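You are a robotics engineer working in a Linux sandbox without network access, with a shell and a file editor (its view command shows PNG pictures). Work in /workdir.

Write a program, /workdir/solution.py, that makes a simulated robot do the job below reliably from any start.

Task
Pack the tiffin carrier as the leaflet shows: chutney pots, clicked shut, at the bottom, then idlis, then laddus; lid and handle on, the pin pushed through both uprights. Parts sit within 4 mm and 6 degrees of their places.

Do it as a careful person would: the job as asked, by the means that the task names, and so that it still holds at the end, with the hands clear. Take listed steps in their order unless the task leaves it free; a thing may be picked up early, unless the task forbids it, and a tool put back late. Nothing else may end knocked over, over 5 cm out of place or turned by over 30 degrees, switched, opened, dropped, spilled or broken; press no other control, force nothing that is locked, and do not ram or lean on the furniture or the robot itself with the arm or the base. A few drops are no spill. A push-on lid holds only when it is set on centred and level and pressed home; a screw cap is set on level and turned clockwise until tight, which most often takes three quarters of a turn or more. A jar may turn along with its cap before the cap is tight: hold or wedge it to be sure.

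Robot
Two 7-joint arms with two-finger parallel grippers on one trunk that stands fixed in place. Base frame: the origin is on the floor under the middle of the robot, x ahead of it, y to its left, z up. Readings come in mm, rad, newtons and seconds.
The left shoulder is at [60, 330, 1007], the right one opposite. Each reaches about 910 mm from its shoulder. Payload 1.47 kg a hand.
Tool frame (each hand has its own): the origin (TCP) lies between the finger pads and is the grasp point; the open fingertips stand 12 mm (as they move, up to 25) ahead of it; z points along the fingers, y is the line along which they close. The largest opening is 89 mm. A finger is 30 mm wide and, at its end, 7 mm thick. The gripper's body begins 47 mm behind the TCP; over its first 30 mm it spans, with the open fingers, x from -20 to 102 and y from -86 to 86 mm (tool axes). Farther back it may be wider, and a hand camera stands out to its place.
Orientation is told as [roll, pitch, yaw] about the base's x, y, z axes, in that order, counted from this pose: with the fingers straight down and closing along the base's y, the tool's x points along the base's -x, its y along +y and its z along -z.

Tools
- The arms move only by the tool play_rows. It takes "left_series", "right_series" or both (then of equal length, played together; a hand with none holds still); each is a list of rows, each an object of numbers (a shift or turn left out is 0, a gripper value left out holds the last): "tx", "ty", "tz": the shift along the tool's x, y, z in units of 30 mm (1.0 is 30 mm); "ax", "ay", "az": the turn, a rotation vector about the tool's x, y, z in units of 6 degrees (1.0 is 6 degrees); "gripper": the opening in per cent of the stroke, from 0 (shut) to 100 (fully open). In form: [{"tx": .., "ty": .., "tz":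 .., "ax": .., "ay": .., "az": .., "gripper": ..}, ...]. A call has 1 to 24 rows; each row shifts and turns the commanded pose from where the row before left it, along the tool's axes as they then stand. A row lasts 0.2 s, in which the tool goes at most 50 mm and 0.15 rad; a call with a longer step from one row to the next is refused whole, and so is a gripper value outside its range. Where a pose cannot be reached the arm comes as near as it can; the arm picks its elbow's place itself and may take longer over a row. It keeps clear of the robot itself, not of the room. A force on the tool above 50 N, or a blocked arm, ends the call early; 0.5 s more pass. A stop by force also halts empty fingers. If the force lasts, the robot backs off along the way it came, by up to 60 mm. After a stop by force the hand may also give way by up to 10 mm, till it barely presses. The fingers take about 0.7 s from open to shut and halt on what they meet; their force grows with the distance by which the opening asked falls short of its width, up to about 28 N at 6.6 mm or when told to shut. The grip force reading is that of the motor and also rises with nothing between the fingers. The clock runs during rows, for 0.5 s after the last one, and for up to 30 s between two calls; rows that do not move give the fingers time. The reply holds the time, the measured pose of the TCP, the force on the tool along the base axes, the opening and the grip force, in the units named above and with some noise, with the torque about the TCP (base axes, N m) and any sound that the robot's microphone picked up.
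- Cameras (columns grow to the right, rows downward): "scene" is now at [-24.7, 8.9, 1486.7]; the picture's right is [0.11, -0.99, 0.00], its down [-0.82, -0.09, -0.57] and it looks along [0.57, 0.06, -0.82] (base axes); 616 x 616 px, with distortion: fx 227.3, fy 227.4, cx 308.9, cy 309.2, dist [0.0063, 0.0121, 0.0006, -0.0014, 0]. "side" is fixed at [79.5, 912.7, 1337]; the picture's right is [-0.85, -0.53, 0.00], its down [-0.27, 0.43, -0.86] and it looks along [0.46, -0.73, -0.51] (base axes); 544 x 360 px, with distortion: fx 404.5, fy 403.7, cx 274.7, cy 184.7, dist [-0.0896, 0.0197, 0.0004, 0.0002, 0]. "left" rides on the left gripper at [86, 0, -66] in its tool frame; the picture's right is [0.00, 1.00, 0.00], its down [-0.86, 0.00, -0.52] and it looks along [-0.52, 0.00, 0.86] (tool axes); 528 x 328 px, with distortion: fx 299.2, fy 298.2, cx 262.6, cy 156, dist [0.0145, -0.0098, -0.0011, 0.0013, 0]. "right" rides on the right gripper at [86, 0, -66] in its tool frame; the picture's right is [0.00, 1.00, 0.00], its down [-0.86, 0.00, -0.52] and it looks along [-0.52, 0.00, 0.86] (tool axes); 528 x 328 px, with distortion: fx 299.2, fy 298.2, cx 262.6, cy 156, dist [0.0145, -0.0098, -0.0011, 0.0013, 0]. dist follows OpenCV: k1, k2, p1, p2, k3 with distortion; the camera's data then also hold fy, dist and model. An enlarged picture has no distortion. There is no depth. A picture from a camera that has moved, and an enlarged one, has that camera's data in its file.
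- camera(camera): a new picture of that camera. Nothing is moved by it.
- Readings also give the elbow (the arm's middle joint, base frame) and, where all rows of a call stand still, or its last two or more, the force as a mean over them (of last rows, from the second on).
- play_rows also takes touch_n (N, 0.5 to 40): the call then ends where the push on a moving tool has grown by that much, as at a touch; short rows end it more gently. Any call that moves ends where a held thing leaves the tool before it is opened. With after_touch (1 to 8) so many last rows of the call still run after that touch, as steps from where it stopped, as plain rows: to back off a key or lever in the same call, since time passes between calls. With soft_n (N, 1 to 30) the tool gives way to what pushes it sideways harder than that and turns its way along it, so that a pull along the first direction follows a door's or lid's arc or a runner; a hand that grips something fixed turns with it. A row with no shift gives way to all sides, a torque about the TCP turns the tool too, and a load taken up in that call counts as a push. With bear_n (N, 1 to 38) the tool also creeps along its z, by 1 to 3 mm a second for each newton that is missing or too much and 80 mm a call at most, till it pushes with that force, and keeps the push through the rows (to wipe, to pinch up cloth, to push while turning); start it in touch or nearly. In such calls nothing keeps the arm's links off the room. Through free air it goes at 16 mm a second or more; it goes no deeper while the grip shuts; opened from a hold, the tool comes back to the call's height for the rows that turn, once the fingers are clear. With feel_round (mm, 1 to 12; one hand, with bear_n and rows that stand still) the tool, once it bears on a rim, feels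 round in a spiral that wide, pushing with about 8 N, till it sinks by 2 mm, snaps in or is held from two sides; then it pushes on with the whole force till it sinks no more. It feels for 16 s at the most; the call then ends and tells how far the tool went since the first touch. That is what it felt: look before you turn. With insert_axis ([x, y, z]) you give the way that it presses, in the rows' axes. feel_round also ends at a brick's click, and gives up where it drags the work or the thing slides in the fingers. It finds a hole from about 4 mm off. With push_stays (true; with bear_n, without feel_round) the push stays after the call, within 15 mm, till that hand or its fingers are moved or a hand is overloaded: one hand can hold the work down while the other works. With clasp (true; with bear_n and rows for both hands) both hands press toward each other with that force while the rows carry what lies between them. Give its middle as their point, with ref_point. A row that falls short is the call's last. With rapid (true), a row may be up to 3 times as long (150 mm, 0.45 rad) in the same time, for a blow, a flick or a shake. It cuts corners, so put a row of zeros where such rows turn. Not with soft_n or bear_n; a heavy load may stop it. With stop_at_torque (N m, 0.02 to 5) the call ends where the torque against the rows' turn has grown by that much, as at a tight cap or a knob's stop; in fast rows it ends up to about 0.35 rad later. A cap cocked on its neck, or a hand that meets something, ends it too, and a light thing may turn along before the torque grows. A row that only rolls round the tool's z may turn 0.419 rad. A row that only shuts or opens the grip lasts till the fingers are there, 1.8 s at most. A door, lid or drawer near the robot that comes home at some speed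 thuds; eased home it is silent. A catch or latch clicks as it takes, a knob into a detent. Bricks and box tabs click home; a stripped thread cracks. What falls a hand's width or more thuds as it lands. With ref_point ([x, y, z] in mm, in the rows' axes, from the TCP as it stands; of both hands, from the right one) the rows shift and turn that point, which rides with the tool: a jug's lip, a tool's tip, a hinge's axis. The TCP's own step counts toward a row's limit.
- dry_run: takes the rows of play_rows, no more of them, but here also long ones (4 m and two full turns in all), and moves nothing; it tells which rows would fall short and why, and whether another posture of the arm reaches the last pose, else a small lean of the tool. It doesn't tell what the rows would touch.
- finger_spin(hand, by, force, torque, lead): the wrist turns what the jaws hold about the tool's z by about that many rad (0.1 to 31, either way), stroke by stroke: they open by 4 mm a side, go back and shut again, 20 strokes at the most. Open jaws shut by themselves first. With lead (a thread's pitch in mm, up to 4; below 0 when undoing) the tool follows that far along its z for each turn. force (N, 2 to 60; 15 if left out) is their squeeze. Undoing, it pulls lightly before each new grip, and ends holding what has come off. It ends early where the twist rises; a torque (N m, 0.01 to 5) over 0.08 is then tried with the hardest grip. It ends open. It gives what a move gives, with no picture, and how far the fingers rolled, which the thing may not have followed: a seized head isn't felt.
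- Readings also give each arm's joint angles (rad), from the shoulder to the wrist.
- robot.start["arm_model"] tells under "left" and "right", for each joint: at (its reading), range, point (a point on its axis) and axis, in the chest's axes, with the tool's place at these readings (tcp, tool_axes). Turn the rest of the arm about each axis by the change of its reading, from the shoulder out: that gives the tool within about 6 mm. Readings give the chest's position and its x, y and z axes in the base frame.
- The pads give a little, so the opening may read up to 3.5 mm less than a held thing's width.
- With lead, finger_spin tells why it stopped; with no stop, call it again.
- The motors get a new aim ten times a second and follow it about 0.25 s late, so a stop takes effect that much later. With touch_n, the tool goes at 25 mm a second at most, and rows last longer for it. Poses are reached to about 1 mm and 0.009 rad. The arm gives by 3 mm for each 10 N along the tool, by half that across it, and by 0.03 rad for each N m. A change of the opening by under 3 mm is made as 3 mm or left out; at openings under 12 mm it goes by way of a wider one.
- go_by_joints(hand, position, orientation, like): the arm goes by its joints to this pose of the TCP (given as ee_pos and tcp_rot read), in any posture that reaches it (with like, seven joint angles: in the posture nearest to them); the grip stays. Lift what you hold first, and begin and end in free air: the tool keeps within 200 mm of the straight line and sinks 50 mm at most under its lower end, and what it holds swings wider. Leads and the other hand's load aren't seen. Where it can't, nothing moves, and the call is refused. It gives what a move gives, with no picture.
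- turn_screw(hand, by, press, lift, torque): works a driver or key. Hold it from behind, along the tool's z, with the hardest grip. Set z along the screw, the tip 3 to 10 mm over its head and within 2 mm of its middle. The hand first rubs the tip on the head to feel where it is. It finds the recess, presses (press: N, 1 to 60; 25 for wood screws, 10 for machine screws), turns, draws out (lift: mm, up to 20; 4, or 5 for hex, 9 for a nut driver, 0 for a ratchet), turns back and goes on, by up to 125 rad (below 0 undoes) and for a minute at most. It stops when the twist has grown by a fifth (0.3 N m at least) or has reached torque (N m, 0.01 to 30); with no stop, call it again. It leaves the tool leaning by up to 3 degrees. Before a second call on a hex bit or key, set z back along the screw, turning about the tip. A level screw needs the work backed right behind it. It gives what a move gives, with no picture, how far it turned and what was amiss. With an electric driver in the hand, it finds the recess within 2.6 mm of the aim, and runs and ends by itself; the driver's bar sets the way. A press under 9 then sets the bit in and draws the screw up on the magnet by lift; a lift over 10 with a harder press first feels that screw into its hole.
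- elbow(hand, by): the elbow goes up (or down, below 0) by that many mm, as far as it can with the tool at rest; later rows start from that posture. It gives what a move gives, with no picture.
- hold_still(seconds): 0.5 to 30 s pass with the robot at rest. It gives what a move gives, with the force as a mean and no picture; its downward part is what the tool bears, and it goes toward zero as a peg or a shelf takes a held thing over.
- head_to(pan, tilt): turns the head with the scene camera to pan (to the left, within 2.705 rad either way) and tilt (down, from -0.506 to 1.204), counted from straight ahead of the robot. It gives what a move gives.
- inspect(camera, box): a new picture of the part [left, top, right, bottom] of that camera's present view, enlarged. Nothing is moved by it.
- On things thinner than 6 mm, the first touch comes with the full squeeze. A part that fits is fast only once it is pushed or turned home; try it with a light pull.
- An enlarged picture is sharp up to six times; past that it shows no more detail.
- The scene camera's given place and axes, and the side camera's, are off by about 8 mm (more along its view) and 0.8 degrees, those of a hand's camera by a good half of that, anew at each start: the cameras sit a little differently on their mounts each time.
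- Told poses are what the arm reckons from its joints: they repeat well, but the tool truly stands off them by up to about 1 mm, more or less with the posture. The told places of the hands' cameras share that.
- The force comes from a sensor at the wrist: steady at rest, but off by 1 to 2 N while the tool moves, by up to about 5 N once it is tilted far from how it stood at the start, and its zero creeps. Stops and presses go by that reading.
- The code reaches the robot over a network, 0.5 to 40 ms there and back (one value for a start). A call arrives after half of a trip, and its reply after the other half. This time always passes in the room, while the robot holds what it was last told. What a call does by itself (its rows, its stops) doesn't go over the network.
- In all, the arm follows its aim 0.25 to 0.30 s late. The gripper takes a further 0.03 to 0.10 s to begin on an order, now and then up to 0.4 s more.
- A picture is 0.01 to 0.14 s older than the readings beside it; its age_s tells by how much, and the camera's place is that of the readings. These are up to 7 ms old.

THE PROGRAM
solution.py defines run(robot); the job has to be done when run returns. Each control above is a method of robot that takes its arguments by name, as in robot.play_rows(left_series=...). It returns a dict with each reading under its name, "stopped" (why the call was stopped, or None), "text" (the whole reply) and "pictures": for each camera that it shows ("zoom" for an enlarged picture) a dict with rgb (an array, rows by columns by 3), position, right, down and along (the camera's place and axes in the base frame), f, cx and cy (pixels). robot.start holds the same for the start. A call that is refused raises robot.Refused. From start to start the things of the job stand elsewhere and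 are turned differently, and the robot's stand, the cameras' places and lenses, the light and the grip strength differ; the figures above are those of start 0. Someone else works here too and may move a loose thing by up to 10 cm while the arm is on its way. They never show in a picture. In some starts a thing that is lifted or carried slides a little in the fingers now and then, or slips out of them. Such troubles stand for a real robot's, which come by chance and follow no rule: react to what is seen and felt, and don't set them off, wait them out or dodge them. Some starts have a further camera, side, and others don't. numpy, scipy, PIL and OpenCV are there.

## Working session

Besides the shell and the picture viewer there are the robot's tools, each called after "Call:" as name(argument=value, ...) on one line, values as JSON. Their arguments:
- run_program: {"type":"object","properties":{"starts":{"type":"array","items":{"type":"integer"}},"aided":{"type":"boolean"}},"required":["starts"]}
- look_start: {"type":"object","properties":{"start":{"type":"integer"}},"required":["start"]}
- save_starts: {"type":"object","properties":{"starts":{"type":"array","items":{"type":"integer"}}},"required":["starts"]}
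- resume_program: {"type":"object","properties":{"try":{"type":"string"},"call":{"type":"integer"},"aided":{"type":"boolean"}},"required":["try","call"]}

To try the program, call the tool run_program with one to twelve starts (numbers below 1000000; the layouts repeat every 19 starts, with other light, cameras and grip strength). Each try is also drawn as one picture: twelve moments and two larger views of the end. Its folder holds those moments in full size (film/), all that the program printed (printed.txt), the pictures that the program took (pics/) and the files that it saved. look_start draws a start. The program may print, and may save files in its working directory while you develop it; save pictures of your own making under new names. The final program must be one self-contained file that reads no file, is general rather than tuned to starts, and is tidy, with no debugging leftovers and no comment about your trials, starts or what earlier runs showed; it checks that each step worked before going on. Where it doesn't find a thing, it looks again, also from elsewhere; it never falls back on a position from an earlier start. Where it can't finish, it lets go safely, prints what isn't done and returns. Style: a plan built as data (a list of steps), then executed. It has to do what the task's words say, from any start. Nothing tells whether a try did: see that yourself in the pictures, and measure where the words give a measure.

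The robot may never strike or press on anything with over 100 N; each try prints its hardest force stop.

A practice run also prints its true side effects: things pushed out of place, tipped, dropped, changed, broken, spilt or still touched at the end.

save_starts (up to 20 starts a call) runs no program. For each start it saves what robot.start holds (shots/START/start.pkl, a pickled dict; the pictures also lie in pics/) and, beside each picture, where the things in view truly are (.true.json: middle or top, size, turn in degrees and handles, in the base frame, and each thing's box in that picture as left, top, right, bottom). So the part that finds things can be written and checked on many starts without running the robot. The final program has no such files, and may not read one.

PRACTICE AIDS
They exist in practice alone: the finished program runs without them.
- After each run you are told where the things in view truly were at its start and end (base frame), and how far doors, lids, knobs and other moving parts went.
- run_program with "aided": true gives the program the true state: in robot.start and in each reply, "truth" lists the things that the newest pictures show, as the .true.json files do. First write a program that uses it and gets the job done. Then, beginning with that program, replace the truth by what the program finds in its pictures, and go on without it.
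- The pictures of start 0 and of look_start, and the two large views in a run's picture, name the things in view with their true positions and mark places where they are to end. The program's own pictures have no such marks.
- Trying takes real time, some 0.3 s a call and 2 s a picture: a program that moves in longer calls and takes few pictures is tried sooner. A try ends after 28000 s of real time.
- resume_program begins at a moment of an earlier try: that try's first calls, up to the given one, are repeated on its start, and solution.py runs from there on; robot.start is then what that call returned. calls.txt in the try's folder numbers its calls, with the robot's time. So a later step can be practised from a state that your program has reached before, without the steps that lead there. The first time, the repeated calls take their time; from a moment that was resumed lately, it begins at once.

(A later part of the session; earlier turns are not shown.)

```bash
cd /workdir; cat src/c_sight.py
```

```text
# ---------------------------------------------------------------- pictures

def sample(image, spots):
    """The image's values at these pixels, interpolated; 0 outside of it."""
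    flat = np.asarray(spots, np.float32).reshape(-1, 2)
    rows = -(-len(flat) // 1024)
    padded = np.resize(flat, (rows, 1024, 2))
    values = cv2.remap(image, padded[..., 0], padded[..., 1], cv2.INTER_LINEAR)
    return values.reshape(rows * 1024, -1)[:len(flat)].reshape(spots.shape[:-1] + image.shape[2:])


def edge_tensor(rgb, sigma):
    """Per pixel, how the colour changes along x, along both and along y, in units of the picture's grain."""
    smooth = cv2.GaussianBlur(np.log(rgb + 12.0), (0, 0), sigma)
    dx, dy = cv2.Sobel(smooth, -1, 1, 0), cv2.Sobel(smooth, -1, 0, 1)
    tensor = np.dstack([(a * b).sum(-1) for a, b in ((dx, dx), (dx, dy), (dy, dy))])
    energy = (tensor[..., 0] + tensor[..., 2])[rgb.max(-1) > 0]
    return tensor / np.float32(max(np.median(energy), 0.004 / sigma ** 2))


def chroma(rgb):
    """Logarithms of red against green, of blue against green, and of green."""
    light = np.log(cv2.GaussianBlur(rgb, (0, 0), 1.0) + 4.0)
    return np.dstack([light[..., 0] - light[..., 1], light[..., 2] - light[..., 1], light[..., 1]])


def table_colour(pictures):
    """The commonest greenish colour in these pictures: the table's, as their camera shows it."""
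    colours = np.vstack([chroma(rgb)[::3, ::3].reshape(-1, 3) for rgb in pictures])
    colours = colours[(colours[:, 0] < -0.02) & (np.abs(colours[:, 1] + 0.2) < 0.3) & (colours[:, 2] > 3.3)]
    counts, *edges = np.histogram2d(colours[:, 0], colours[:, 1], 100, [[-0.8, 0.2]] * 2)
    peak = np.unravel_index(cv2.GaussianBlur(counts, (0, 0), 2.0).argmax(), counts.shape)
    middle = [edge[index] for edge, index in zip(edges, peak)]
    return np.median(colours[np.linalg.norm(colours[:, :2] - middle, axis=1) < 0.08], 0)


COLOURS = {                                    # tests on the chroma, counted from the table's
    "table": lambda r, b, g: (np.abs(r) < 0.095) & (np.abs(b) < 0.13) & (g > -1.2),
    "cap": lambda r, b, g: (r > 0.75) & (b > -0.2),
    "laddu": lambda r, b, g: (r > 0.36) & (b < -0.4),
    "pot": lambda r, b, g: (r < 0.07) & (b + r < -0.17) & (b < -0.1),
    "tray": lambda r, b, g: (b > 0.25) & (b - r > 0.25),
    "pale": lambda r, b, g: (np.abs(r - 0.24) < 0.15) & (np.abs(b - 0.1) < 0.2) & (g > -0.6),
    "black": lambda r, b, g: ((np.abs(r - 0.2) < 0.15) & (np.abs(b - 0.14) < 0.18)) * np.clip(-2.0 * g, 0, 1),
}


class View:
    """An undistorted picture with its camera's pose (x right, y down, z along)."""

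    def __init__(self, picture, mounting=None, table=None):
        u, _, v = np.linalg.svd(np.array([picture["right"], picture["down"], picture["along"]], float).T)
        self.told = Pose(picture["position"], u @ v)
        self.camera = self.told * mounting if mounting else self.told
        self.f, self.centre = picture["f"], np.array([picture["cx"], picture["cy"]])
        self.rgb = np.asarray(picture["rgb"], np.float32)
        self.table, self.tool, self.opening = table, None, None
        self.clear = np.zeros(self.rgb.shape[:2], np.uint8)
        self.clear[3:-3, 3:-3] = 1
        self.tensors = {}

    def pixels(self, points):
        local = (np.asarray(points, float) - self.camera.p) @ self.camera.R
        return self.centre + self.f * local[..., :2] / np.maximum(local[..., 2:], 1.0)

    def grain(self, place):
        """How many mm a pixel covers at that place."""
        return max((place - self.camera.p) @ self.camera.R[:, 2], 30.0) / self.f

    def on_plane(self, pixels, z):
        """Where the rays through these pixels meet the level plane at height z."""
        flat = (np.asarray(pixels, float) - self.centre) / self.f
        rays = np.concatenate([flat, np.ones_like(flat[..., :1])], -1) @ self.camera.R.T
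        return self.camera.p + rays * (z - self.camera.p[2]) / rays[..., 2:]

    def from_above(self, chart, z, image=None):
        """The picture redrawn on a chart, true for what lies at height z; black where unseen."""
        image = self.rgb if image is None else image.astype(np.float32)
        fineness = chart.scale / self.grain(chart.place(np.array(chart.shape[::-1]) / 2, z))
        image = cv2.GaussianBlur(image, (0, 0), 0.4 * fineness) if fineness > 1.3 else image
        return sample(image, self.pixels(chart.grid(z)))

    def tints(self):
        """The chroma counted from the table's, and the brightness from that of the table nearby."""
        r, b, g = np.moveaxis(chroma(self.rgb) - self.table, -1, 0)
        bare = np.float32(COLOURS["table"](r, b, g))
        light, share = (cv2.blur(cv2.blur(layer, (91, 91)), (61, 61)) for layer in (g * bare, bare))
        return r, b, g - light / (share + 0.005)

    def coloured(self, name):
        return np.float32(COLOURS[name](*self.tints)) * self.clear

    def hide(self, solids, margin=1.0):
        """Leaves out what these convex solids cover, and a margin round them."""
        for cloud in solids:
            hull = cv2.convexHull(np.clip(self.pixels(cloud), -5000, 5000).astype(np.int32))
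            cv2.fillConvexPoly(self.clear, hull, 0)
            cv2.polylines(self.clear, [hull], True, 0, 1 + int(2 * margin / self.grain(cloud.mean(0))))

    def confine(self, cloud):
        """Leaves out all that lies round these points."""
        hull = cv2.convexHull(np.clip(self.pixels(cloud), -5000, 5000).astype(np.int32))
        self.clear &= cv2.fillConvexPoly(np.zeros_like(self.clear), hull, 1)

    def shows(self, points):
        return sample(self.clear, self.pixels(points)) > 0

    def contrast(self, spots, normals, sigma):
        """How strongly an edge runs through these pixels, across these directions."""
        if sigma not in self.tensors:
            self.tensors[sigma] = edge_tensor(self.rgb, sigma)
        xx, xy, yy = np.moveaxis(sample(self.tensors[sigma], spots), -1, 0)
        across = np.maximum(xx * normals[..., 0] ** 2 + 2 * xy * normals.prod(-1) + yy * normals[..., 1] ** 2, 0)
        along = np.maximum(xx + yy - across, 0)
        return np.maximum(np.sqrt(across) - 0.8 * np.sqrt(along), 0)

    def trace(self, points, directions):
        """Pixels of outline samples, and the unit normals there."""
        spots = self.pixels(points)
        ahead = self.pixels(points + 0.05 * directions) - spots + 1e-9
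        return spots, unit(ahead[..., ::-1] * [1, -1])


class Chart:
    """A grid over the table: columns run along x, rows along y."""

    def __init__(self, low, high, scale):
        self.low, self.scale = np.array(low[:2], float), scale
        self.shape = tuple(np.ceil((np.array(high[:2]) - self.low) / scale).astype(int)[::-1])

    @staticmethod
    def around(place, radius, scale):
        return Chart(np.array(place[:2]) - radius, np.array(place[:2]) + radius, scale)

    def place(self, cell, z):
        flat = self.low + self.scale * np.asarray(cell, float)
        return np.concatenate([flat, np.full_like(flat[..., :1], z)], -1)

    def grid(self, z):
        return self.place(np.dstack(np.meshgrid(np.arange(self.shape[1]), np.arange(self.shape[0]))), z)


def disc_kernel(radius):
    size = 2 * int(round(radius)) + 1
    return cv2.getStructuringElement(cv2.MORPH_ELLIPSE, (size, size))


# ---------------------------------------------------------------- fitting outlines

ON_TABLE = (20, 20, 0, 0, 0, 10)               # how freely a fit may shift (mm) and turn (degrees)
UNTURNED = (20, 20, 0, 0, 0, 0)


def search(view, outline, poses, shifts=((0, 0, 0),), step=1.5):
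    """Of these poses, each shifted in all these ways, the one at which an outline lies on the most edges."""
    sigma = min((1.0, 1.6, 2.5, 4.0, 6.5), key=lambda s: abs(s - 0.55 * step / view.grain(poses[0].p)))
    shifts, best = np.array(shifts, float), (-1.0, poses[0])
    for start in poses:
        samples = outline(start.inverse()(view.camera.p))
        samples = samples[::1 + len(samples) // 200]
        points = start(samples[:, :3])
        spots = view.pixels(points + shifts[:, None])
        normals = view.trace(points, samples[:, 3:6] @ start.R.T)[1]
        found = np.where(sample(view.clear, spots) > 0, np.tanh(view.contrast(spots, normals, sigma) / 3.0), 0.15)
        scores = found @ samples[:, 6] / (samples[:, 6].sum() + 1e-6)
        if scores.max() > best[0]:
            best = (scores.max(), start.shifted(shifts[scores.argmax()]))
    return best[1]


def spun(pose, turn, step=2.0):
    """The pose turned about its own z, by up to that much either way."""
    return [Pose(pose.p, pose.R @ turned(yaw)) for yaw in step * np.arange(-(turn // step), turn // step + 1)]


def square(reach, step, axes=((1, 0, 0), (0, 1, 0))):
    """Shifts that cover a square, or as many dimensions as there are axes."""
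    ticks = step * np.arange(-round(reach / step), round(reach / step) + 1)
    return np.array(list(itertools.product(ticks, repeat=len(axes)))) @ np.array(axes, float)


def nearest_edges(view, samples, pose, reach):
    """For each outline sample: its pixel, its normal, how far off the edge lies, and how clear that edge is."""
    spots, normals = view.trace(pose(samples[:, :3]), samples[:, 3:6] @ pose.R.T)
    offsets = np.arange(-np.ceil(reach) - 0.5, np.ceil(reach) + 0.6, 0.5)
    profile = view.contrast(spots[:, None] + offsets[:, None] * normals[:, None], normals[:, None], 1.0)
    before, here, after = profile[:, :-2], profile[:, 1:-1], profile[:, 2:]
    peaks = np.where((here > before) & (here >= after), np.tanh(here / 3.0) ** 2, 0.0)
    pick = (np.arange(len(spots)), (peaks * (1 + 0.1 * np.log1p(here)) / (1 + (offsets[1:-1] / reach) ** 2 * 2)).argmax(1))
    fine = 0.25 * (before[pick] - after[pick]) / np.minimum(before[pick] - 2 * here[pick] + after[pick], -1e-6)
    return spots, normals, offsets[1:-1][pick[1]] + np.clip(fine, -0.25, 0.25), peaks[pick]


def fit(views, outline, pose, freedom, reach=2.5, leeway=0.6, pivot=None):
    """Draws an outline onto the nearest edges in these views. Freedom is told in the axes of the pivot, or the pose.

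    Returns the pose, the share of the outline in view that lies on edges, and the share that is in view.
    """
    free, pivot = np.flatnonzero(freedom), pivot or pose
    from_pivot = pivot.inverse() * pose
    spread, values = np.array(freedom, float)[free], np.zeros(len(free))

    def moved(change):
        full = np.zeros(6)
        full[free] = change
        return pivot * Pose(full[:3], Rotation.from_rotvec(full[3:], degrees=True).as_matrix()) * from_pivot

    for span in (reach, reach, reach / 2, leeway, leeway, leeway):
        now, tally = moved(values), np.zeros(3)
        probes = [moved(values + 0.05 * axis) for axis in np.eye(len(free))]
        normal_matrix, pull = np.diag(spread ** -2.0), -values / spread ** 2
        for view in views:
            samples = outline(now.inverse()(view.camera.p))
            tally[2] += samples[:, 6].sum()
            samples = samples[view.shows(now(samples[:, :3]))]
            if len(samples) == 0:
                continue
            grain = view.grain(now(samples[:, :3]).mean(0))
            width = max(span / grain, 1.0)
            spots, normals, offsets, clarity = nearest_edges(view, samples, now, 1.5 * width)
            slopes = np.column_stack([np.sum((view.pixels(p(samples[:, :3])) - spots) * normals, 1) / 0.05 for p in probes])
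            weights = samples[:, 6] * clarity / (1 + (1.5 * offsets / width) ** 2) * grain ** 2 / 1.5
            normal_matrix += slopes.T @ (weights[:, None] * slopes)
            pull += slopes.T @ (weights * offsets)
            tally[:2] += [samples[:, 6] @ (clarity * (np.abs(offsets) <= max(width, 1.4))), samples[:, 6].sum()]
        values = values + np.linalg.solve(normal_matrix, pull)
    return moved(values), tally[0] / (tally[1] + 1e-6), tally[1] / (tally[2] + 1e-6)


# ---------------------------------------------------------------- calibration

def speckle(view, chart, z):
    """The table's fine texture from above, and where it is seen."""
    seen = (view.from_above(chart, z, view.coloured("table")) > 0.5).astype(np.uint8)
    seen = cv2.erode(cv2.morphologyEx(seen, cv2.MORPH_CLOSE, disc_kernel(1)), disc_kernel(3)).astype(np.float32)
    light = np.log(view.from_above(chart, z).sum(-1) + 3.0) * seen

    def mean(sigma):
        return cv2.GaussianBlur(light, (0, 0), sigma) / (cv2.GaussianBlur(seen, (0, 0), sigma) + 1e-3)

    return np.clip(mean(0.9) - mean(4.0), -0.05, 0.05) * seen, seen


def same_spots(first, second, reach, half=22):
    """Pairs of chart cells at which two speckle images show the same patch."""
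    pairs, edge = [], half + reach
    for row, column in itertools.product(*(range(edge, n - edge, 32) for n in first[0].shape)):
        patch = np.s_[row - half:row + half + 1, column - half:column + half + 1]
        if min(first[1][patch].mean(), second[1][patch].mean()) < 0.9:
            continue
        surround = second[0][row - edge:row + edge + 1, column - edge:column + edge + 1]
        match = cv2.matchTemplate(surround, first[0][patch], cv2.TM_CCOEFF_NORMED)
        _, best, _, (u, v) = cv2.minMaxLoc(match)
        if best > 0.35 and 0 < min(u, v) and max(u, v) < 2 * reach:
            below = np.array([match[v, u - 1], match[v - 1, u]])
            above = np.array([match[v, u + 1], match[v + 1, u]])
            peak = np.array([u, v]) + 0.5 * (below - above) / (below - 2 * best + above)
            pairs.append([[column, row], peak - reach + [column, row]])
    return np.array(pairs, float).reshape(-1, 2, 2)


def fingertips_seen(view, first_time):
    """The point between the fingertips, in the axes of the camera that shows them."""
    outline, pose = finger_outline(view.opening), view.tool
    if first_time:
        pose = search(view, outline, [pose], square(12, 1.5, view.camera.R.T))
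    pose, support, _ = fit([view], outline, pose, (20, 20, 20, 0, 0, 0), reach=1.5, leeway=0.3)
    if support < 0.5:
        raise Trouble("a hand camera does not show its fingers clearly")
    return view.camera.inverse()(pose([0, 0, tip_ahead(view.opening)]))


def align(pairs, target, apply, guess, spread, reach, radius=260.0):
    """Finds the values for which the pairs of views agree on the table round target.

    apply(values) sets the views' cameras accordingly and returns the table's height.
    """
    def misfit(values):
        z = apply(values)
        gaps = [(a.on_plane(here, z) - b.on_plane(there, z))[:, :2].ravel() for a, b, here, there in links]
        return np.concatenate(gaps + [values / spread])

    chart, height, links = Chart.around(target, radius, 1.15), apply(guess), []
    textures = {view: speckle(view, chart, height) for view in set(itertools.chain(*pairs))}
    for a, b in pairs:
        spots = chart.place(same_spots(textures[a], textures[b], reach), height)
        if len(spots) > 3:
            links.append((a, b, a.pixels(spots[:, 0]), b.pixels(spots[:, 1])))
    if len(links) < 4:
        raise Trouble("too little of the table was seen to calibrate a camera")
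    for scale in (6.0, 2.0, 0.7):
        guess = least_squares(misfit, guess, loss="cauchy", f_scale=scale).x
    if np.median(np.abs(misfit(guess))) > 1.0:
        raise Trouble("the views of the table do not agree")
    return guess


def calibrate_hand(views, fingers, target):
    """How a hand camera sits on its mount, and the table's height.

    The view of the fingers fixes the camera's place; views of one spot from several sides fix its turn.
    """
    def apply(values):
        turn = Rotation.from_rotvec(values[:3] / 300.0).as_matrix()
        for view in [*views, fingers]:
            view.camera = view.told * Pose(truly - turn @ seen, turn)
        return target[2] + values[3]

    truly, found = fingers.told.inverse()(fingers.tool([0, 0, tip_ahead(fingers.opening)])), np.zeros(4)
    for reach in (20, 4):
        seen = fingertips_seen(fingers, first_time=reach > 4)
        found = align(list(itertools.combinations(views, 2)), target, apply, found, 10.0, reach)
        height = apply(found)
    return fingers.told.inverse() * fingers.camera, height


def calibrate_head(tiles, views, target):
    """How the head camera sits on its mount, from what it shares with calibrated views."""
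    def apply(values):
        for tile in tiles:
            tile.camera = tile.told * Pose(values[:3], Rotation.from_rotvec(values[3:] / 600.0).as_matrix())
        return target[2]

    found = np.zeros(6)
    for reach in (36, 4):
        found = align(list(itertools.product(tiles, views)), target, apply, found, 8.0, reach, 520.0)
    apply(found)
    return tiles[0].told.inverse() * tiles[0].camera
```

```bash
cd /workdir; cat src/d_scan.py src/e_world.py
```

```text
# ---------------------------------------------------------------- finding things

@dataclass(eq=False)
class Thing:
    kind: str
    pose: Pose
    packed: bool = False

    @property
    def solids(self):
        return [self.pose(cloud) for cloud in SOLIDS[self.kind]]

    @property
    def footprint(self):
        return cv2.convexHull(np.vstack(self.solids)[:, :2].astype(np.float32))

    def gap_to(self, place):
        """How far a place lies outside of the thing, seen from above."""
        return -cv2.pointPolygonTest(self.footprint, (float(place[0]), float(place[1])), True)


@dataclass(frozen=True)
class Sign:
    """The patch of colour that gives a kind of thing away."""
    colour: str
    half_size: tuple                           # a radius, or half a length and half a width
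    height: float
    count: int = 1                             # how many such things there are
    yaws: tuple = (0,)                         # how the patch may be turned
    doubt: tuple = (8.0, 0.0)                  # how far off (mm, degrees) the patch may tell the pose
    origin: tuple = (0, 0, 0)                  # the thing's origin, from the table under the patch
    sure: float = 0.5                          # the share of its outline that has to lie on edges


SIGNS = {
    "leaflet": Sign("pale", (16, LEAFLET[1]), 0, yaws=tuple(range(-30, 31, 3)), doubt=(10, 4), origin=(-16, 0, 0), sure=0.4),
    "tray": Sign("tray", TRAY[:2], TRAY[2], yaws=tuple(range(0, 180, 6)), doubt=(8, 4), sure=0.2),
    "tin": Sign("pale", (56,), TIN_HEIGHT, 3, doubt=(12, 90)),
    "lid": Sign("pale", (58,), 6, doubt=(12, 0), sure=0.55),
    "frame": Sign("pale", (60,), FRAME_FLOOR, doubt=(12, 90), sure=0.55),
    "cap": Sign("cap", (25,), 5, 3),
    "laddu": Sign("laddu", (19,), 21, 3, origin=(0, 0, 4)),
    "pot": Sign("pot", (20,), POT_HEIGHT, 3, doubt=(5, 0), sure=0.25),
    "idli": Sign("pale", (24,), 16, 3, origin=(0, 0, 4), sure=0.65),
    "handle": Sign("black", (30, 10), BAR_HEIGHT, yaws=tuple(range(0, 180, 10)), doubt=(21, 12), sure=0.45),
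    "pin": Sign("black", (9,), 16, doubt=(9, 180), origin=(0, 0, 16), sure=0.5),
}


def colour_chart(views, chart, colour, z):
    """Where that colour lies at height z, and where any of the views sees."""
    seen = np.array([view.from_above(chart, z, view.clear) for view in views])
    found = np.array([view.from_above(chart, z, view.coloured(colour)) for view in views])
    return found.sum(0) / (seen.sum(0) + 1e-3) * seen.max(0), seen.max(0)


def table_top(views, z):
    """The corners of the table's top, as far as the views show it."""
    chart = Chart([100, -900], [1000, 900], 4.0)
    green = (colour_chart(views, chart, "table", z)[0] > 0.5).astype(np.uint8)
    patches = cv2.findContours(cv2.morphologyEx(green, cv2.MORPH_OPEN, disc_kernel(2)),
                               cv2.RETR_EXTERNAL, cv2.CHAIN_APPROX_NONE)[0]
    if not patches:
        raise Trouble("the table is not in sight")
    hull = cv2.convexHull(max(patches, key=cv2.contourArea))
    return chart.place(hull[:, 0], z)


def patches(views, sign, top, most):
    """Poses over the table at which a patch of the sign's colour and shape shows, the best first."""
    chart, z = Chart(top.min(0) - 40, top.max(0) + 40, 2.0 if min(sign.half_size) < 15 else 3.0), top[0, 2]
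    found, seen = colour_chart(views, chart, sign.colour, z + sign.height)
    ticks = chart.scale * np.arange(-(n := int(np.linalg.norm(sign.half_size) / chart.scale) + 5), n + 1)
    cells, scores = np.dstack(np.meshgrid(ticks, ticks)), []
    for yaw in sign.yaws:
        flat = np.abs(cells @ turned(yaw)[:2, :2])
        outside = (np.linalg.norm(flat, axis=-1, keepdims=True) if len(sign.half_size) == 1 else flat) - sign.half_size
        inner, outer = (cv2.filter2D(found, -1, kernel) / np.maximum(cv2.filter2D(seen, -1, kernel), 0.6 * kernel.sum())
                        for kernel in (np.float32(outside.max(-1) < 0), np.float32(np.abs(outside.max(-1) - 7) < 5)))
        scores.append(inner - 0.7 * outer)
    over_table = cv2.fillConvexPoly(np.zeros(chart.shape, np.uint8), np.int32((top[:, :2] - chart.low) / chart.scale), 1)
    away_from_ends = cv2.erode(over_table, np.ones((1 + 2 * int(sign.height / chart.scale), 1)))
    best, poses = np.max(scores, 0) * away_from_ends, []
    while len(poses) < most and best.max() > 0.2:
        row, column = np.unravel_index(best.argmax(), best.shape)
        yaw = sign.yaws[np.argmax([score[row, column] for score in scores])]
        poses.append(standing(chart.place([column, row], z), yaw) * Pose(sign.origin))
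        cv2.circle(best, (int(column), int(row)), int(1.3 * max(sign.half_size) / chart.scale), 0, -1)
    return poses


def best_view(views, points):
    return max(views, key=lambda view: view.shows(points).mean() / view.grain(points.mean(0)) ** 0.2)


def colour_share(views, kind, pose):
    """How much of the thing's telling patch has its colour, as far as it is in view."""
    sign = SIGNS[kind]
    spots = pose(0.6 * square(1.0, 0.25) * [sign.half_size[0], sign.half_size[-1], 0] + sign.height * UP - sign.origin)
    coloured = sum(sample(view.coloured(sign.colour), view.pixels(spots)).sum() for view in views)
    return (coloured + 1) / (sum(view.shows(spots).sum() for view in views) + 1)


def centre(views, outline, pose, reach):
    """Fits a round outline that lies within reach of that pose, at its height."""
    view, step = best_view(views, pose(outline(1e4 * UP)[:, :3])), float(np.clip(reach / 5, 1.5, 3.0))
    pose = search(view, outline, [pose], square(reach, step), step)
    pose = search(view, outline, [pose], square(step, step / 3), step / 3)
    return fit(views, outline, pose, UNTURNED, step / 1.5)


def locate(views, kind, pose, reach, turn):
    """Measures a thing that lies within reach (mm) and turn (degrees) of that pose; also returns how sure that is."""
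    outline, view = OUTLINES[kind], best_view(views, pose(np.vstack(SOLIDS[kind])[::10]))
    step = float(np.clip(reach / 5, 1.5, 3.0))
    if kind in ROUND:
        pose, support, share = centre(views, outline, pose, reach)
    elif kind in TWO_PARTS:
        pose, support, _ = centre(views, TWO_PARTS[kind][0], pose, reach)
        if support < 0.4:
            return pose, 0.0
        pose, support, share = fit(views, outline, search(view, TWO_PARTS[kind][1], spun(pose, turn)), ON_TABLE, 1.5)
    else:
        pose, support, share = fit(views, outline, search(view, outline, spun(pose, turn), square(reach, step), step), ON_TABLE)
    return pose, support * min(1.0, 4 * share * len(views), 4 * colour_share(views, kind, pose))


def in_fingers(view, kind, pose, pivot):
    """Measures a held thing, which may have slid or have turned about the pivot's y; also returns how sure that is."""
    outline, freedom = OUTLINES[kind], np.array([3, 1, 3, 1, 8, 1]) * (1, 1, 1, kind == "tin", kind not in FOOD, kind not in ROUND)
    pitches = [pivot * Pose([0, 0, 0], turned(pitch=pitch)) * pivot.inverse() * pose for pitch in range(-24, 25, 4)]
    far = search(view, outline, [pose] if kind in FOOD else pitches, square(9.0, 1.5, [pivot.R[:, 0], UP]))
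    unmoved, near, far = (fit([view], outline, start, free, 1.5, 0.4, pivot) for start, free in (
        (pose, freedom * (1, 1, 0, 1, kind not in SMALL, 1)), (pose, freedom), (far, freedom)))
    moved = far if far[1] > near[1] + 0.05 else near
    slight = abs((moved[0] * pose.inverse())(pivot.p)[2] - pivot.p[2]) < 2.0 and moved[0].angle_to(pose) < 3.0
    pose, support, _ = unmoved if slight or moved[1] < unmoved[1] + (0.06 if kind in SMALL else 0.15) else moved
    return pose, support * min(1.0, 4 * colour_share([view], kind, pose))


def scan(views, top, wanted, known=()):
    """The things that the views show over top, besides the known ones; wanted tells how many of each kind."""
    def vacant(pose):
        return all(other.gap_to(pose.p) > 0 for other in [*known, *things]
                   if other.kind != "tray" and (other.kind != "tin" or kind not in SMALL))

    things = []
    for kind, count in wanted.items():
        sign = SIGNS[kind]
        guesses = patches(views, sign, top, count + (5 if sign.colour in ("pale", "black") else 1)) if count else []
        found = [locate(views, kind, guess, *sign.doubt) for guess in guesses if vacant(guess)]
        for pose, sureness in sorted(found, key=lambda candidate: -candidate[1]):
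            if sureness > sign.sure and count and vacant(pose):
                things.append(Thing(kind, pose))
                count -= 1
                for view in views if kind == "leaflet" else ():
                    view.hide(things[-1].solids, 3.0)
    return things
# ---------------------------------------------------------------- the cameras and what they have seen

TABLE_HEIGHT = 740.0                           # a first guess; the calibration measures it
HEAD_TURN = {"pan": 0.1, "tilt": 0.95}
HEAD_STRIPS = ((-660, -160), (-220, 300), (240, 760))
CALIBRATION_LOOKS = ((380, 60, 0), (370, 60, 20), (370, 180, 20), (390, 180, 0), (370, 300, 20), (380, 300, 0))
MARGINS = {"frame": 2.0, "leaflet": 8.0, "wall": 8.0}


class Eyes:
    """Takes enlarged pictures, and knows how each camera sits and how it shows the table."""

    def __init__(self, robot):
        self.robot, self.lenses = robot, dict(robot.start["pictures"])
        self.mounting, self.tint, self.head = {}, {}, None

    def take(self, camera, box=None, **corrections):
        rows, columns = self.lenses[camera]["rgb"].shape[:2]
        box = [0, 0, columns, rows] if box is None else [int(round(side)) for side in box]
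        picture = self.robot.inspect(camera=camera, box=box)["pictures"]["zoom"]
        return View({**picture, **corrections}, self.mounting.get(camera), self.tint.get(camera))

    def box_round(self, camera, where, points):
        """The part of a camera's view that just holds the points, with the camera at that pose."""
        lens = self.lenses[camera]
        size = np.array(lens["rgb"].shape[1::-1], float)
        local = where.inverse()(points)
        spots = np.array([lens["cx"], lens["cy"]]) + lens["f"] * local[:, :2] / np.maximum(local[:, 2:], 1.0)
        low, high = np.clip(spots.min(0), 0, size), np.clip(spots.max(0), 0, size)
        half = size * np.clip(((high - low) / size).max(), 1 / 6, 1.0) / 2
        middle = np.clip((low + high) / 2, half, size - half)
        return [*(middle - half), *(middle + half)]

    def by_head(self):
        """The table from the head, in three pictures."""
        if self.head is None:
            self.robot.head_to(**HEAD_TURN)
            self.head = self.take("scene").told
        strips = [block([230, y0, TABLE_HEIGHT], [930, y1, TABLE_HEIGHT], 400) for y0, y1 in HEAD_STRIPS]
        return [self.take("scene", self.box_round("scene", self.head, strip)) for strip in strips]

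    def by_hand(self, arm, points=None, box=None):
        """A hand camera's picture of the points, or of a box of its view, with the fingers left out."""
        camera = arm.pose * LENS * self.mounting.get(arm.side, Pose([0, 0, 0]))
        part = box if points is None else self.box_round(arm.side, camera, points)
        view = self.take(arm.side, part, position=arm.pose(LENS.p))
        view.tool, view.opening = view.told * LENS.inverse(), arm.width
        if box is None:
            view.hide([view.tool(block(*corners, 100)) for corners in finger_boxes(arm.width)], 0.5)
        return view

    def learn_tint(self, camera, views):
        self.tint[camera] = table_colour([view.rgb for view in views])
        for view in views:
            view.table = self.tint[camera]

    def calibrate(self, arm, target):
        """Calibrates an arm's camera over a spot of the table. Returns the views and the table's height."""
        views, fingers = [], None
        for distance, yaw, lean in CALIBRATION_LOOKS[::1 if arm.twist(arm.pose) < 0 else -1]:
            arm.go(viewpoint(target, distance, yaw, lean), opening=60.0)
            arm.tuck()
            views.append(self.by_hand(arm, box=[44, 0, 484, 273]))
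            fingers = fingers or self.by_hand(arm, box=[114, 140, 414, 328])
        self.learn_tint(arm.side, views)
        self.mounting[arm.side], height = calibrate_hand(views, fingers, target)
        return views, height


def surround(clouds, margin):
    """The points of these clouds, spread out by a margin."""
    return np.vstack([cloud + margin * heading(angle) for cloud in clouds for angle in range(0, 360, 60)])


class World:
    """The table and the things on it."""

    def __init__(self, top):
        self.top, self.things = top, []
        self.wall = Thing("wall", standing([600, top[:, 1].min() + 5.0, self.z]))

    @property
    def z(self):
        return self.top[0, 2]

    def loose(self, kind):
        return [thing for thing in self.things if thing.kind == kind and not thing.packed]

    def packed(self, *kinds):
        return [thing for thing in self.things if thing.packed and (not kinds or thing.kind in kinds)]

    @property
    def frame(self):
        return self.packed("frame")[0]

    @property
    def tier(self):
        """The uppermost of the frame, the tins in it and the lid."""
        return max(self.packed("frame", "tin", "lid"), key=lambda thing: thing.pose.p[2])

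    @property
    def missing(self):
        """How many of each kind are not accounted for."""
        return {kind: sign.count - sum(thing.kind == kind for thing in self.things) for kind, sign in SIGNS.items()}

    @property
    def skyline(self):
        return self.z + (FRAME_HEIGHT + 34.0 if self.packed("handle") else FRAME_HEIGHT)

    def clouds(self, but=None):
        return {thing: np.vstack(thing.solids) for thing in [*self.things, self.wall] if thing is not but}

    def obstacles(self, place, but=None):
        """The things round a place, the nearest first: the points of each, and the margin to keep from them."""
        found = []
        for thing, cloud in self.clouds(but).items():
            cloud = cloud[np.linalg.norm((cloud - place)[:, :2], axis=1) < 100.0 + 1.2 * (cloud[:, 2] - place[2])]
            if len(cloud):
                found.append((cloud, MARGINS.get(thing.kind, 0.0)))
        return sorted(found, key=lambda entry: np.linalg.norm(entry[0] - place - 40.0 * UP, axis=1).min())

    def seat(self, kind, spot):
        """Where a thing belongs, given its spot in the frame."""
        middle = self.tier if kind in SMALL else self.frame
        place = Pose([*middle.pose.p[:2], self.z], self.frame.pose.R) * spot
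        return Pose([*self.room_for_cap(self.pot_at(place)), place.p[2]], place.R) if kind == "cap" else place

    def room_for_cap(self, pot):
        """The spot nearest to a pot's middle at which a cap clears the other caps and the tin's wall."""
        spot, middle = pot.pose.p[:2], self.tier.pose.p[:2]
        for _ in range(4):
            for other in (cap.pose.p[:2] for cap in self.packed("cap")):
                spot = other + unit(spot - other) * max(apart(spot, other), 2 * CAP_RADIUS + 0.4)
            spot = middle + unit(spot - middle) * min(apart(spot, middle), TIN_INNER - CAP_RADIUS - 0.3)
        return spot

    def peer_in(self, view, thing):
        """Leaves out of a view what hides a thing that lies in the uppermost tin."""
        view.confine(self.tier.pose(circle(TIN_INNER - 1.0, TIN_HEIGHT)))
        nearer = [other for other in self.packed(*SMALL) if other is not thing and other.pose.p[2] > thing.pose.p[2] - 2
                  and apart(other.pose.p, view.camera.p) < apart(thing.pose.p, view.camera.p) + 10.0]
        view.hide([solid for other in nearer for solid in other.solids], 0.5)

    def pot_at(self, place):
        return min(self.packed("pot"), key=lambda pot: apart(pot.pose.p, place.p))

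    def move_carrier(self, thing, pose):
        """Notes that a packed thing is now at that pose, and all others with it."""
        change = standing(pose.p, pose.yaw) * standing(thing.pose.p, thing.pose.yaw).inverse()
        for other in self.packed():
            other.pose = change * other.pose

    def measure_carrier(self, views, reach=6.0, turn=4.0):
        """Measures the carrier by its uppermost tier and its uprights. Returns whether it was there."""
        tier, frame = self.tier, self.frame
        outline = {"frame": disc_outline, "tin": rim_outline, "lid": lid_outline}[tier.kind]
        pose, support, share = centre(views, outline, tier.pose, reach)
        if support < 0.4 or share * len(views) < 0.15:
            return False
        self.move_carrier(tier, pose)
        above = FRAME_FLOOR if tier is frame else pose.p[2] - self.z + (TIN_HEIGHT if tier.kind == "tin" else 6.0)
        outline = functools.partial(upright_outline, above=above)
        pose = search(best_view(views, frame.solids[1]), outline, spun(frame.pose, turn, 1.0))
        play = 0.01 if tier is frame else 1.0
        pose, support, share = fit(views, outline, pose, (play, play, 0, 0, 0, 3), reach=2.0)
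        if support > 0.3 and share * len(views) > 0.25:
            self.move_carrier(frame, Pose(frame.pose.p, pose.R))
            frame.pose = pose
        return True

    def take_in(self, views, top=None):
        """Adds the missing things that the views show."""
        for view in views:
            for thing in self.packed() + self.loose("leaflet"):
                view.hide([np.vstack(thing.solids)] if thing.kind == "leaflet" else thing.solids, 2.0)
        for thing in scan(views, self.top if top is None else top, self.missing, self.things):
            thing.packed = thing.kind == "frame"
            self.things.append(thing)
        for tray, thing in itertools.product(self.loose("tray"), self.things):
            if thing.kind in FOOD and not thing.packed:
                thing.pose = Pose(thing.pose.p, tray.pose.R)

    def room_chart(self, but):
        """A chart of how far each spot of the table lies from its edge and from all things but these."""
        chart = Chart(self.top.min(0) - 10, self.top.max(0) + 10, 2.0)
        free = cv2.fillConvexPoly(np.zeros(chart.shape, np.uint8), np.int32((self.top[:, :2] - chart.low) / 2.0), 1)
        for thing in self.things:
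            if thing not in but:
                cv2.fillConvexPoly(free, np.int32(np.round((thing.footprint - chart.low) / 2.0)), 0)
        room = 2.0 * cv2.distanceTransform(free, cv2.DIST_L2, 5)
        return lambda places: sample(room, (np.asarray(places)[..., :2] - chart.low) / 2.0)
```

```bash
cd /workdir; cat src/f_plan.py
```

```text
# ---------------------------------------------------------------- planning grasps

LIFT = 55.0                                    # every grasp is entered and left by this much of straight way
EASY_REACH = 620.0                             # from a shoulder, seen from above
CARRIER_YAW = -90.0                            # the pin then goes in from the right
ALL_ROUND = tuple(range(0, 360, 15))


@dataclass(frozen=True)
class Grip:
    """How a kind of thing is held."""
    width: float
    height: float                              # of the grasp point, over the thing's origin
    tips: float                                # how far the fingertips reach past the grasp point
    stations: tuple = ((0, 0, 0),)             # x and y of the grasp point, and the tool's yaw
    spins: tuple = ALL_ROUND                   # turns that leave the thing as it was
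    leans: tuple = (0, -4, 4, -8, 8, -12, 12, -16, 16, -22, 22)
    rolls: tuple = (0,)
    shifts: tuple = (0,)                       # of the fingers along their own width
    ground: float = -99.0                      # the fingertips' corners stay above this height
    room: float = 16.0                         # the fingers come down this much wider than the thing
    release: float = 16.0                      # and let go this much wider

    def holds(self):
        """The ways to hold the thing, as the tool's pose in the thing's frame."""
        for (x, y, yaw), lean, roll, shift in itertools.product(self.stations, self.leans, self.rolls, self.shifts):
            hold = tool_pose([x, y, self.height], yaw, lean, roll) * Pose([shift, 0, self.tips - tip_ahead(self.width)])
            lowest = hold([[-15, 0, tip_ahead(self.width)], [15, 0, tip_ahead(self.width)]])[:, 2].min()
            yield hold.raised(max(0.0, self.ground - lowest))


RIM_STATIONS = tuple((*(57.2 * heading(azimuth))[:2], azimuth + side) for azimuth in range(60, 121, 15) for side in (-90, 90))
GRIPS = {
    "frame": Grip(3, 162, 14, ((UPRIGHT, 0, 90), (UPRIGHT, 0, -90)), (0, 180), (0, -10, 10, -20, 20), room=26),
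    "tin": Grip(6, 36, 12, RIM_STATIONS, (0, 180), (0, -10, 10, -20, 20), room=22),
    "pot": Grip(44, 22, 8, shifts=(-3, 3), release=4),
    "cap": Grip(49.5, 4, 3, shifts=(-3, 3), ground=0.8, room=14, release=3.6),
    "idli": Grip(48, 13, 7, spins=tuple(range(0, 360, 36)), shifts=(-2.5, 2.5), ground=4, room=9, release=4),
    "laddu": Grip(38, 17, 7, spins=tuple(range(0, 360, 36)), shifts=(-4, 4), room=10, release=4),
    "lid": Grip(48, 15, 3.5, leans=(0, -6, 6, -12, 12), ground=10),
    "handle": Grip(18, BAR_HEIGHT, 15, spins=(0, 180), leans=(0, -10, 10), rolls=(0, -10, 10, -20, 20), room=20),
    "pin": Grip(16, 0, 10, ((-5, 0, 180),), (0,), (0, -10, 10), (0, -10, 10), room=18, release=12),
}


@dataclass
class Move:
    """One thing's way from where it is to a place."""
    arm: Arm
    thing: Thing
    grasp: Pose                                # the tool in the thing's frame
    opening: float                             # of the fingers as they come down on it
    spin: Pose                                 # the thing in the frame of its place
    cost: float


def clearance(tool, boxes, cloud):
    """How far the points stay from these boxes of the tool frame; below 0 some lie inside."""
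    local = np.float32(tool.R.T @ (cloud - tool.p).T)
    local = local[:, np.all((local.T > boxes[:, 0].min(0) - 20) & (local.T < boxes[:, 1].max(0) + 20), 1)]
    if local.size == 0:
        return 20.0
    middles, halves = np.float32(boxes.mean(1)).T, np.float32(boxes[:, 1] - boxes[:, 0]).T / 2
    outside = np.abs(local[:, None] - middles[..., None]) - halves[..., None]
    deepest = float(outside.max(0).min())
    return deepest if deepest < 0 else float(np.sqrt(np.sum(np.maximum(outside, 0) ** 2, 0).min()))


@functools.lru_cache(maxsize=32)
def hand_boxes(opening):
    return np.vstack([finger_boxes(opening), BODY_BOXES])


def cruising(world, tool, load=None):
    """The tool's pose raised till the fingers, and a load given in the tool frame, pass over everything."""
    points = block([-16, -40, 0], [16, 40, 25], 100) if load is None else np.vstack([load, [0, 0, 25]])
    return tool.raised(world.skyline + 13.0 - tool(points)[:, 2].min())


def crowding(tool, boxes, obstacles, give=0.0):
    """How tight it is for the hand among the obstacles, of which those without a margin may give way by so much."""
    cost = 0.0
    for cloud, margin in obstacles:
        gap = clearance(tool, boxes, cloud) - margin
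        if gap < (0.0 if margin else -give):
            return np.inf
        cost += max(0.0, 8.0 / (gap + 2.0) - 0.5) if gap > 0 else 3.5 - 3.0 * gap
    return cost


def straining(world, arm, tool, load, obstacles):
    """How hard it is for an arm to come down to a tool pose with that load; infinite where it cannot."""
    slack = min(arm.slack(tool), arm.slack(tool.raised(LIFT)))
    if slack < 3.0:
        return np.inf
    high, cost = cruising(world, tool, load), 40.0 / (slack + 5.0)
    inward = arm.within_reach(high).p - high.p
    if not inward.any():
        return cost
    boxes = np.vstack([hand_boxes(60.0), [[load.min(0), load.max(0)]]])
    return cost + 0.02 * np.linalg.norm(inward) + crowding(tool.raised(LIFT + 10).shifted(inward), boxes, obstacles)


def plan_move(world, arms, thing, place):
    """The least awkward way to bring a thing to a place in one grasp, or None."""
    def cheapest(pose, turns, opening, obstacles, give, budget):
        """For each arm, the cost and the turn of the best way to hold the thing at that pose."""
        choice, boxes = {arm: (budget[arm], None) for arm in arms if budget[arm] > 0}, hand_boxes(opening)
        for turn in (standing([0, 0, 0], angle) for angle in turns if choice):
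            tool = pose * turn * hold
            tight = crowding(tool, boxes, obstacles, give)
            for arm in (arm for arm in choice if tight < choice[arm][0]):
                cost = tight + straining(world, arm, tool, load, obstacles)
                choice[arm] = (cost, turn) if cost < choice[arm][0] else choice[arm]
        return {arm: found for arm, found in choice.items() if found[1]}

    grip, best = GRIPS[thing.kind], None
    at_pick, at_place = world.obstacles(thing.pose.p, thing), world.obstacles(place.p, thing)
    spins = ALL_ROUND if thing.kind in ROUND else grip.spins
    opening = grip.width + (grip.release if world.frame.gap_to(thing.pose.p) < 0 else grip.room)
    arms = [arm for arm in arms if max(apart(pose.p, arm.shoulder) for pose in (thing.pose, place)) < 860.0]
    for hold in grip.holds():
        load, ceiling = hold.inverse()(np.vstack(SOLIDS[thing.kind])[::5]), best.cost if best else 1e3
        base = {arm: 0.08 * hold.tilt + 0.01 * max(0.0, apart(thing.pose.p, arm.shoulder) - 500.0) for arm in arms}
        budget = {arm: ceiling - base[arm] for arm in arms}
        placing = cheapest(place, spins, grip.width + grip.release, at_place, 2.5, budget)
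        budget = {arm: ceiling - base[arm] - placing[arm][0] if arm in placing else 0.0 for arm in arms}
        for arm, (picking, at) in cheapest(thing.pose, grip.spins, opening, at_pick, 0.5, budget).items():
            cost = base[arm] + placing[arm][0] + picking
            if best is None or cost < best.cost:
                best = Move(arm, thing, at * hold, opening, placing[arm][1] * at.inverse(), cost)
    return best


def free_spots(world, arms, thing):
    """Places on the table where a thing could be set down to be taken anew, the best first."""
    places = world.frame.pose.p + square(300, 20)
    room = world.room_chart([thing])(places) - np.linalg.norm(np.vstack(SOLIDS[thing.kind])[:, :2], axis=1).max()
    stretch = np.array([max(apart(place, arm.shoulder) for arm in arms) for place in places])
    costs = np.maximum(stretch - EASY_REACH, 0) + 3 * np.maximum(30 - room, 0) + 0.1 * np.linalg.norm(places - thing.pose.p, axis=1)
    return [standing(places[k], CARRIER_YAW).raised(8.0 if thing.kind == "pin" else 0.0) for k in np.argsort(costs) if room[k] > 8.0]


def carrier_spot(world, arms):
    """Where the carrier should stand for both hands to work on it; the way there has to be free."""
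    start = world.frame.pose.p
    room = world.room_chart(world.packed())
    places = start + square(200, 5)
    ways = start + np.linspace(0, 1, 25)[:, None, None] * (places - start)
    radius = 68.0 if world.packed("tin") else 64.5
    free = room(ways).min(0) >= min(radius + 4.0, room(start[None])[0] - 0.5)
    costs = sum(np.maximum(np.linalg.norm((places - arm.shoulder)[:, :2], axis=1) - EASY_REACH, 0) ** 2 / 50 for arm in arms)
    costs += np.maximum(radius + 25 - room(places), 0) ** 2 / 20 + 0.05 * np.linalg.norm(places - start, axis=1)
    costs[len(places) // 2] -= 12.0
    return standing(places[np.where(free, costs, np.inf).argmin()], CARRIER_YAW)


def plan_carry(world, arms, goal):
    """The arm, its hold on an upright, and the carrier's poses on the way to goal; or None."""
    start, grip, best = world.frame.pose, GRIPS["frame"], (np.inf, None)
    obstacles = [np.vstack(thing.solids) for thing in world.things if not thing.packed]
    for turn in (wrap(goal.yaw - start.yaw, 180), wrap(goal.yaw - start.yaw + 180, 360)):
        rows = max(np.linalg.norm(goal.p - start.p) / 10.0, abs(turn) / 4.0)
        way = [standing(start.p + s * (goal.p - start.p), start.yaw + s * turn) for s in [0, *gently(rows)]]
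        for arm, hold, spin in itertools.product(arms, grip.holds(), grip.spins):
            hold = standing([0, 0, 0], spin) * hold
            tools = [pose * hold for pose in way]
            slack = min(arm.slack(tool) for tool in [*tools[::2], tools[0].raised(40), tools[-1].raised(40)])
            cost = 40.0 / (slack + 5.0) + 0.15 * hold.tilt + 0.01 * abs(turn) if slack > 3.0 else np.inf
            if cost < best[0] and min(clearance(tool, hand_boxes(30), c) for tool in tools[::3] for c in obstacles) > 8.0:
                best = (cost, (arm, hold, way))
    return best[1]


def lookouts(world, arm, target, obstacles):
    """Two poses from which an arm's camera sees a spot of the carrier from directions far apart."""
    poses = [viewpoint(target, 300.0, yaw, lean) for yaw in range(100, 261, 20) for lean in range(-10, 81, 10)]
    poses = [pose for pose in poses if arm.slack(pose) > 10.0 and cruising(world, pose).p[2] < pose.p[2]
             and all(clearance(pose, hand_boxes(STROKE), cloud) >= 15.0 for cloud in obstacles)]

    def worth(pair):
        first, second = (world.frame.pose.R.T @ pose.R @ GAZE for pose in pair)
        return abs(np.cross(first, second)[0]) + 1.2 * min(abs(first[0]), abs(second[0]), 0.5)

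    if len(poses) < 2:
        raise Trouble(f"the {arm.side} hand finds no place to watch from")
    return sorted(max(itertools.combinations(poses, 2), key=worth), key=lambda pose: pose.angle_to(arm.pose))
```

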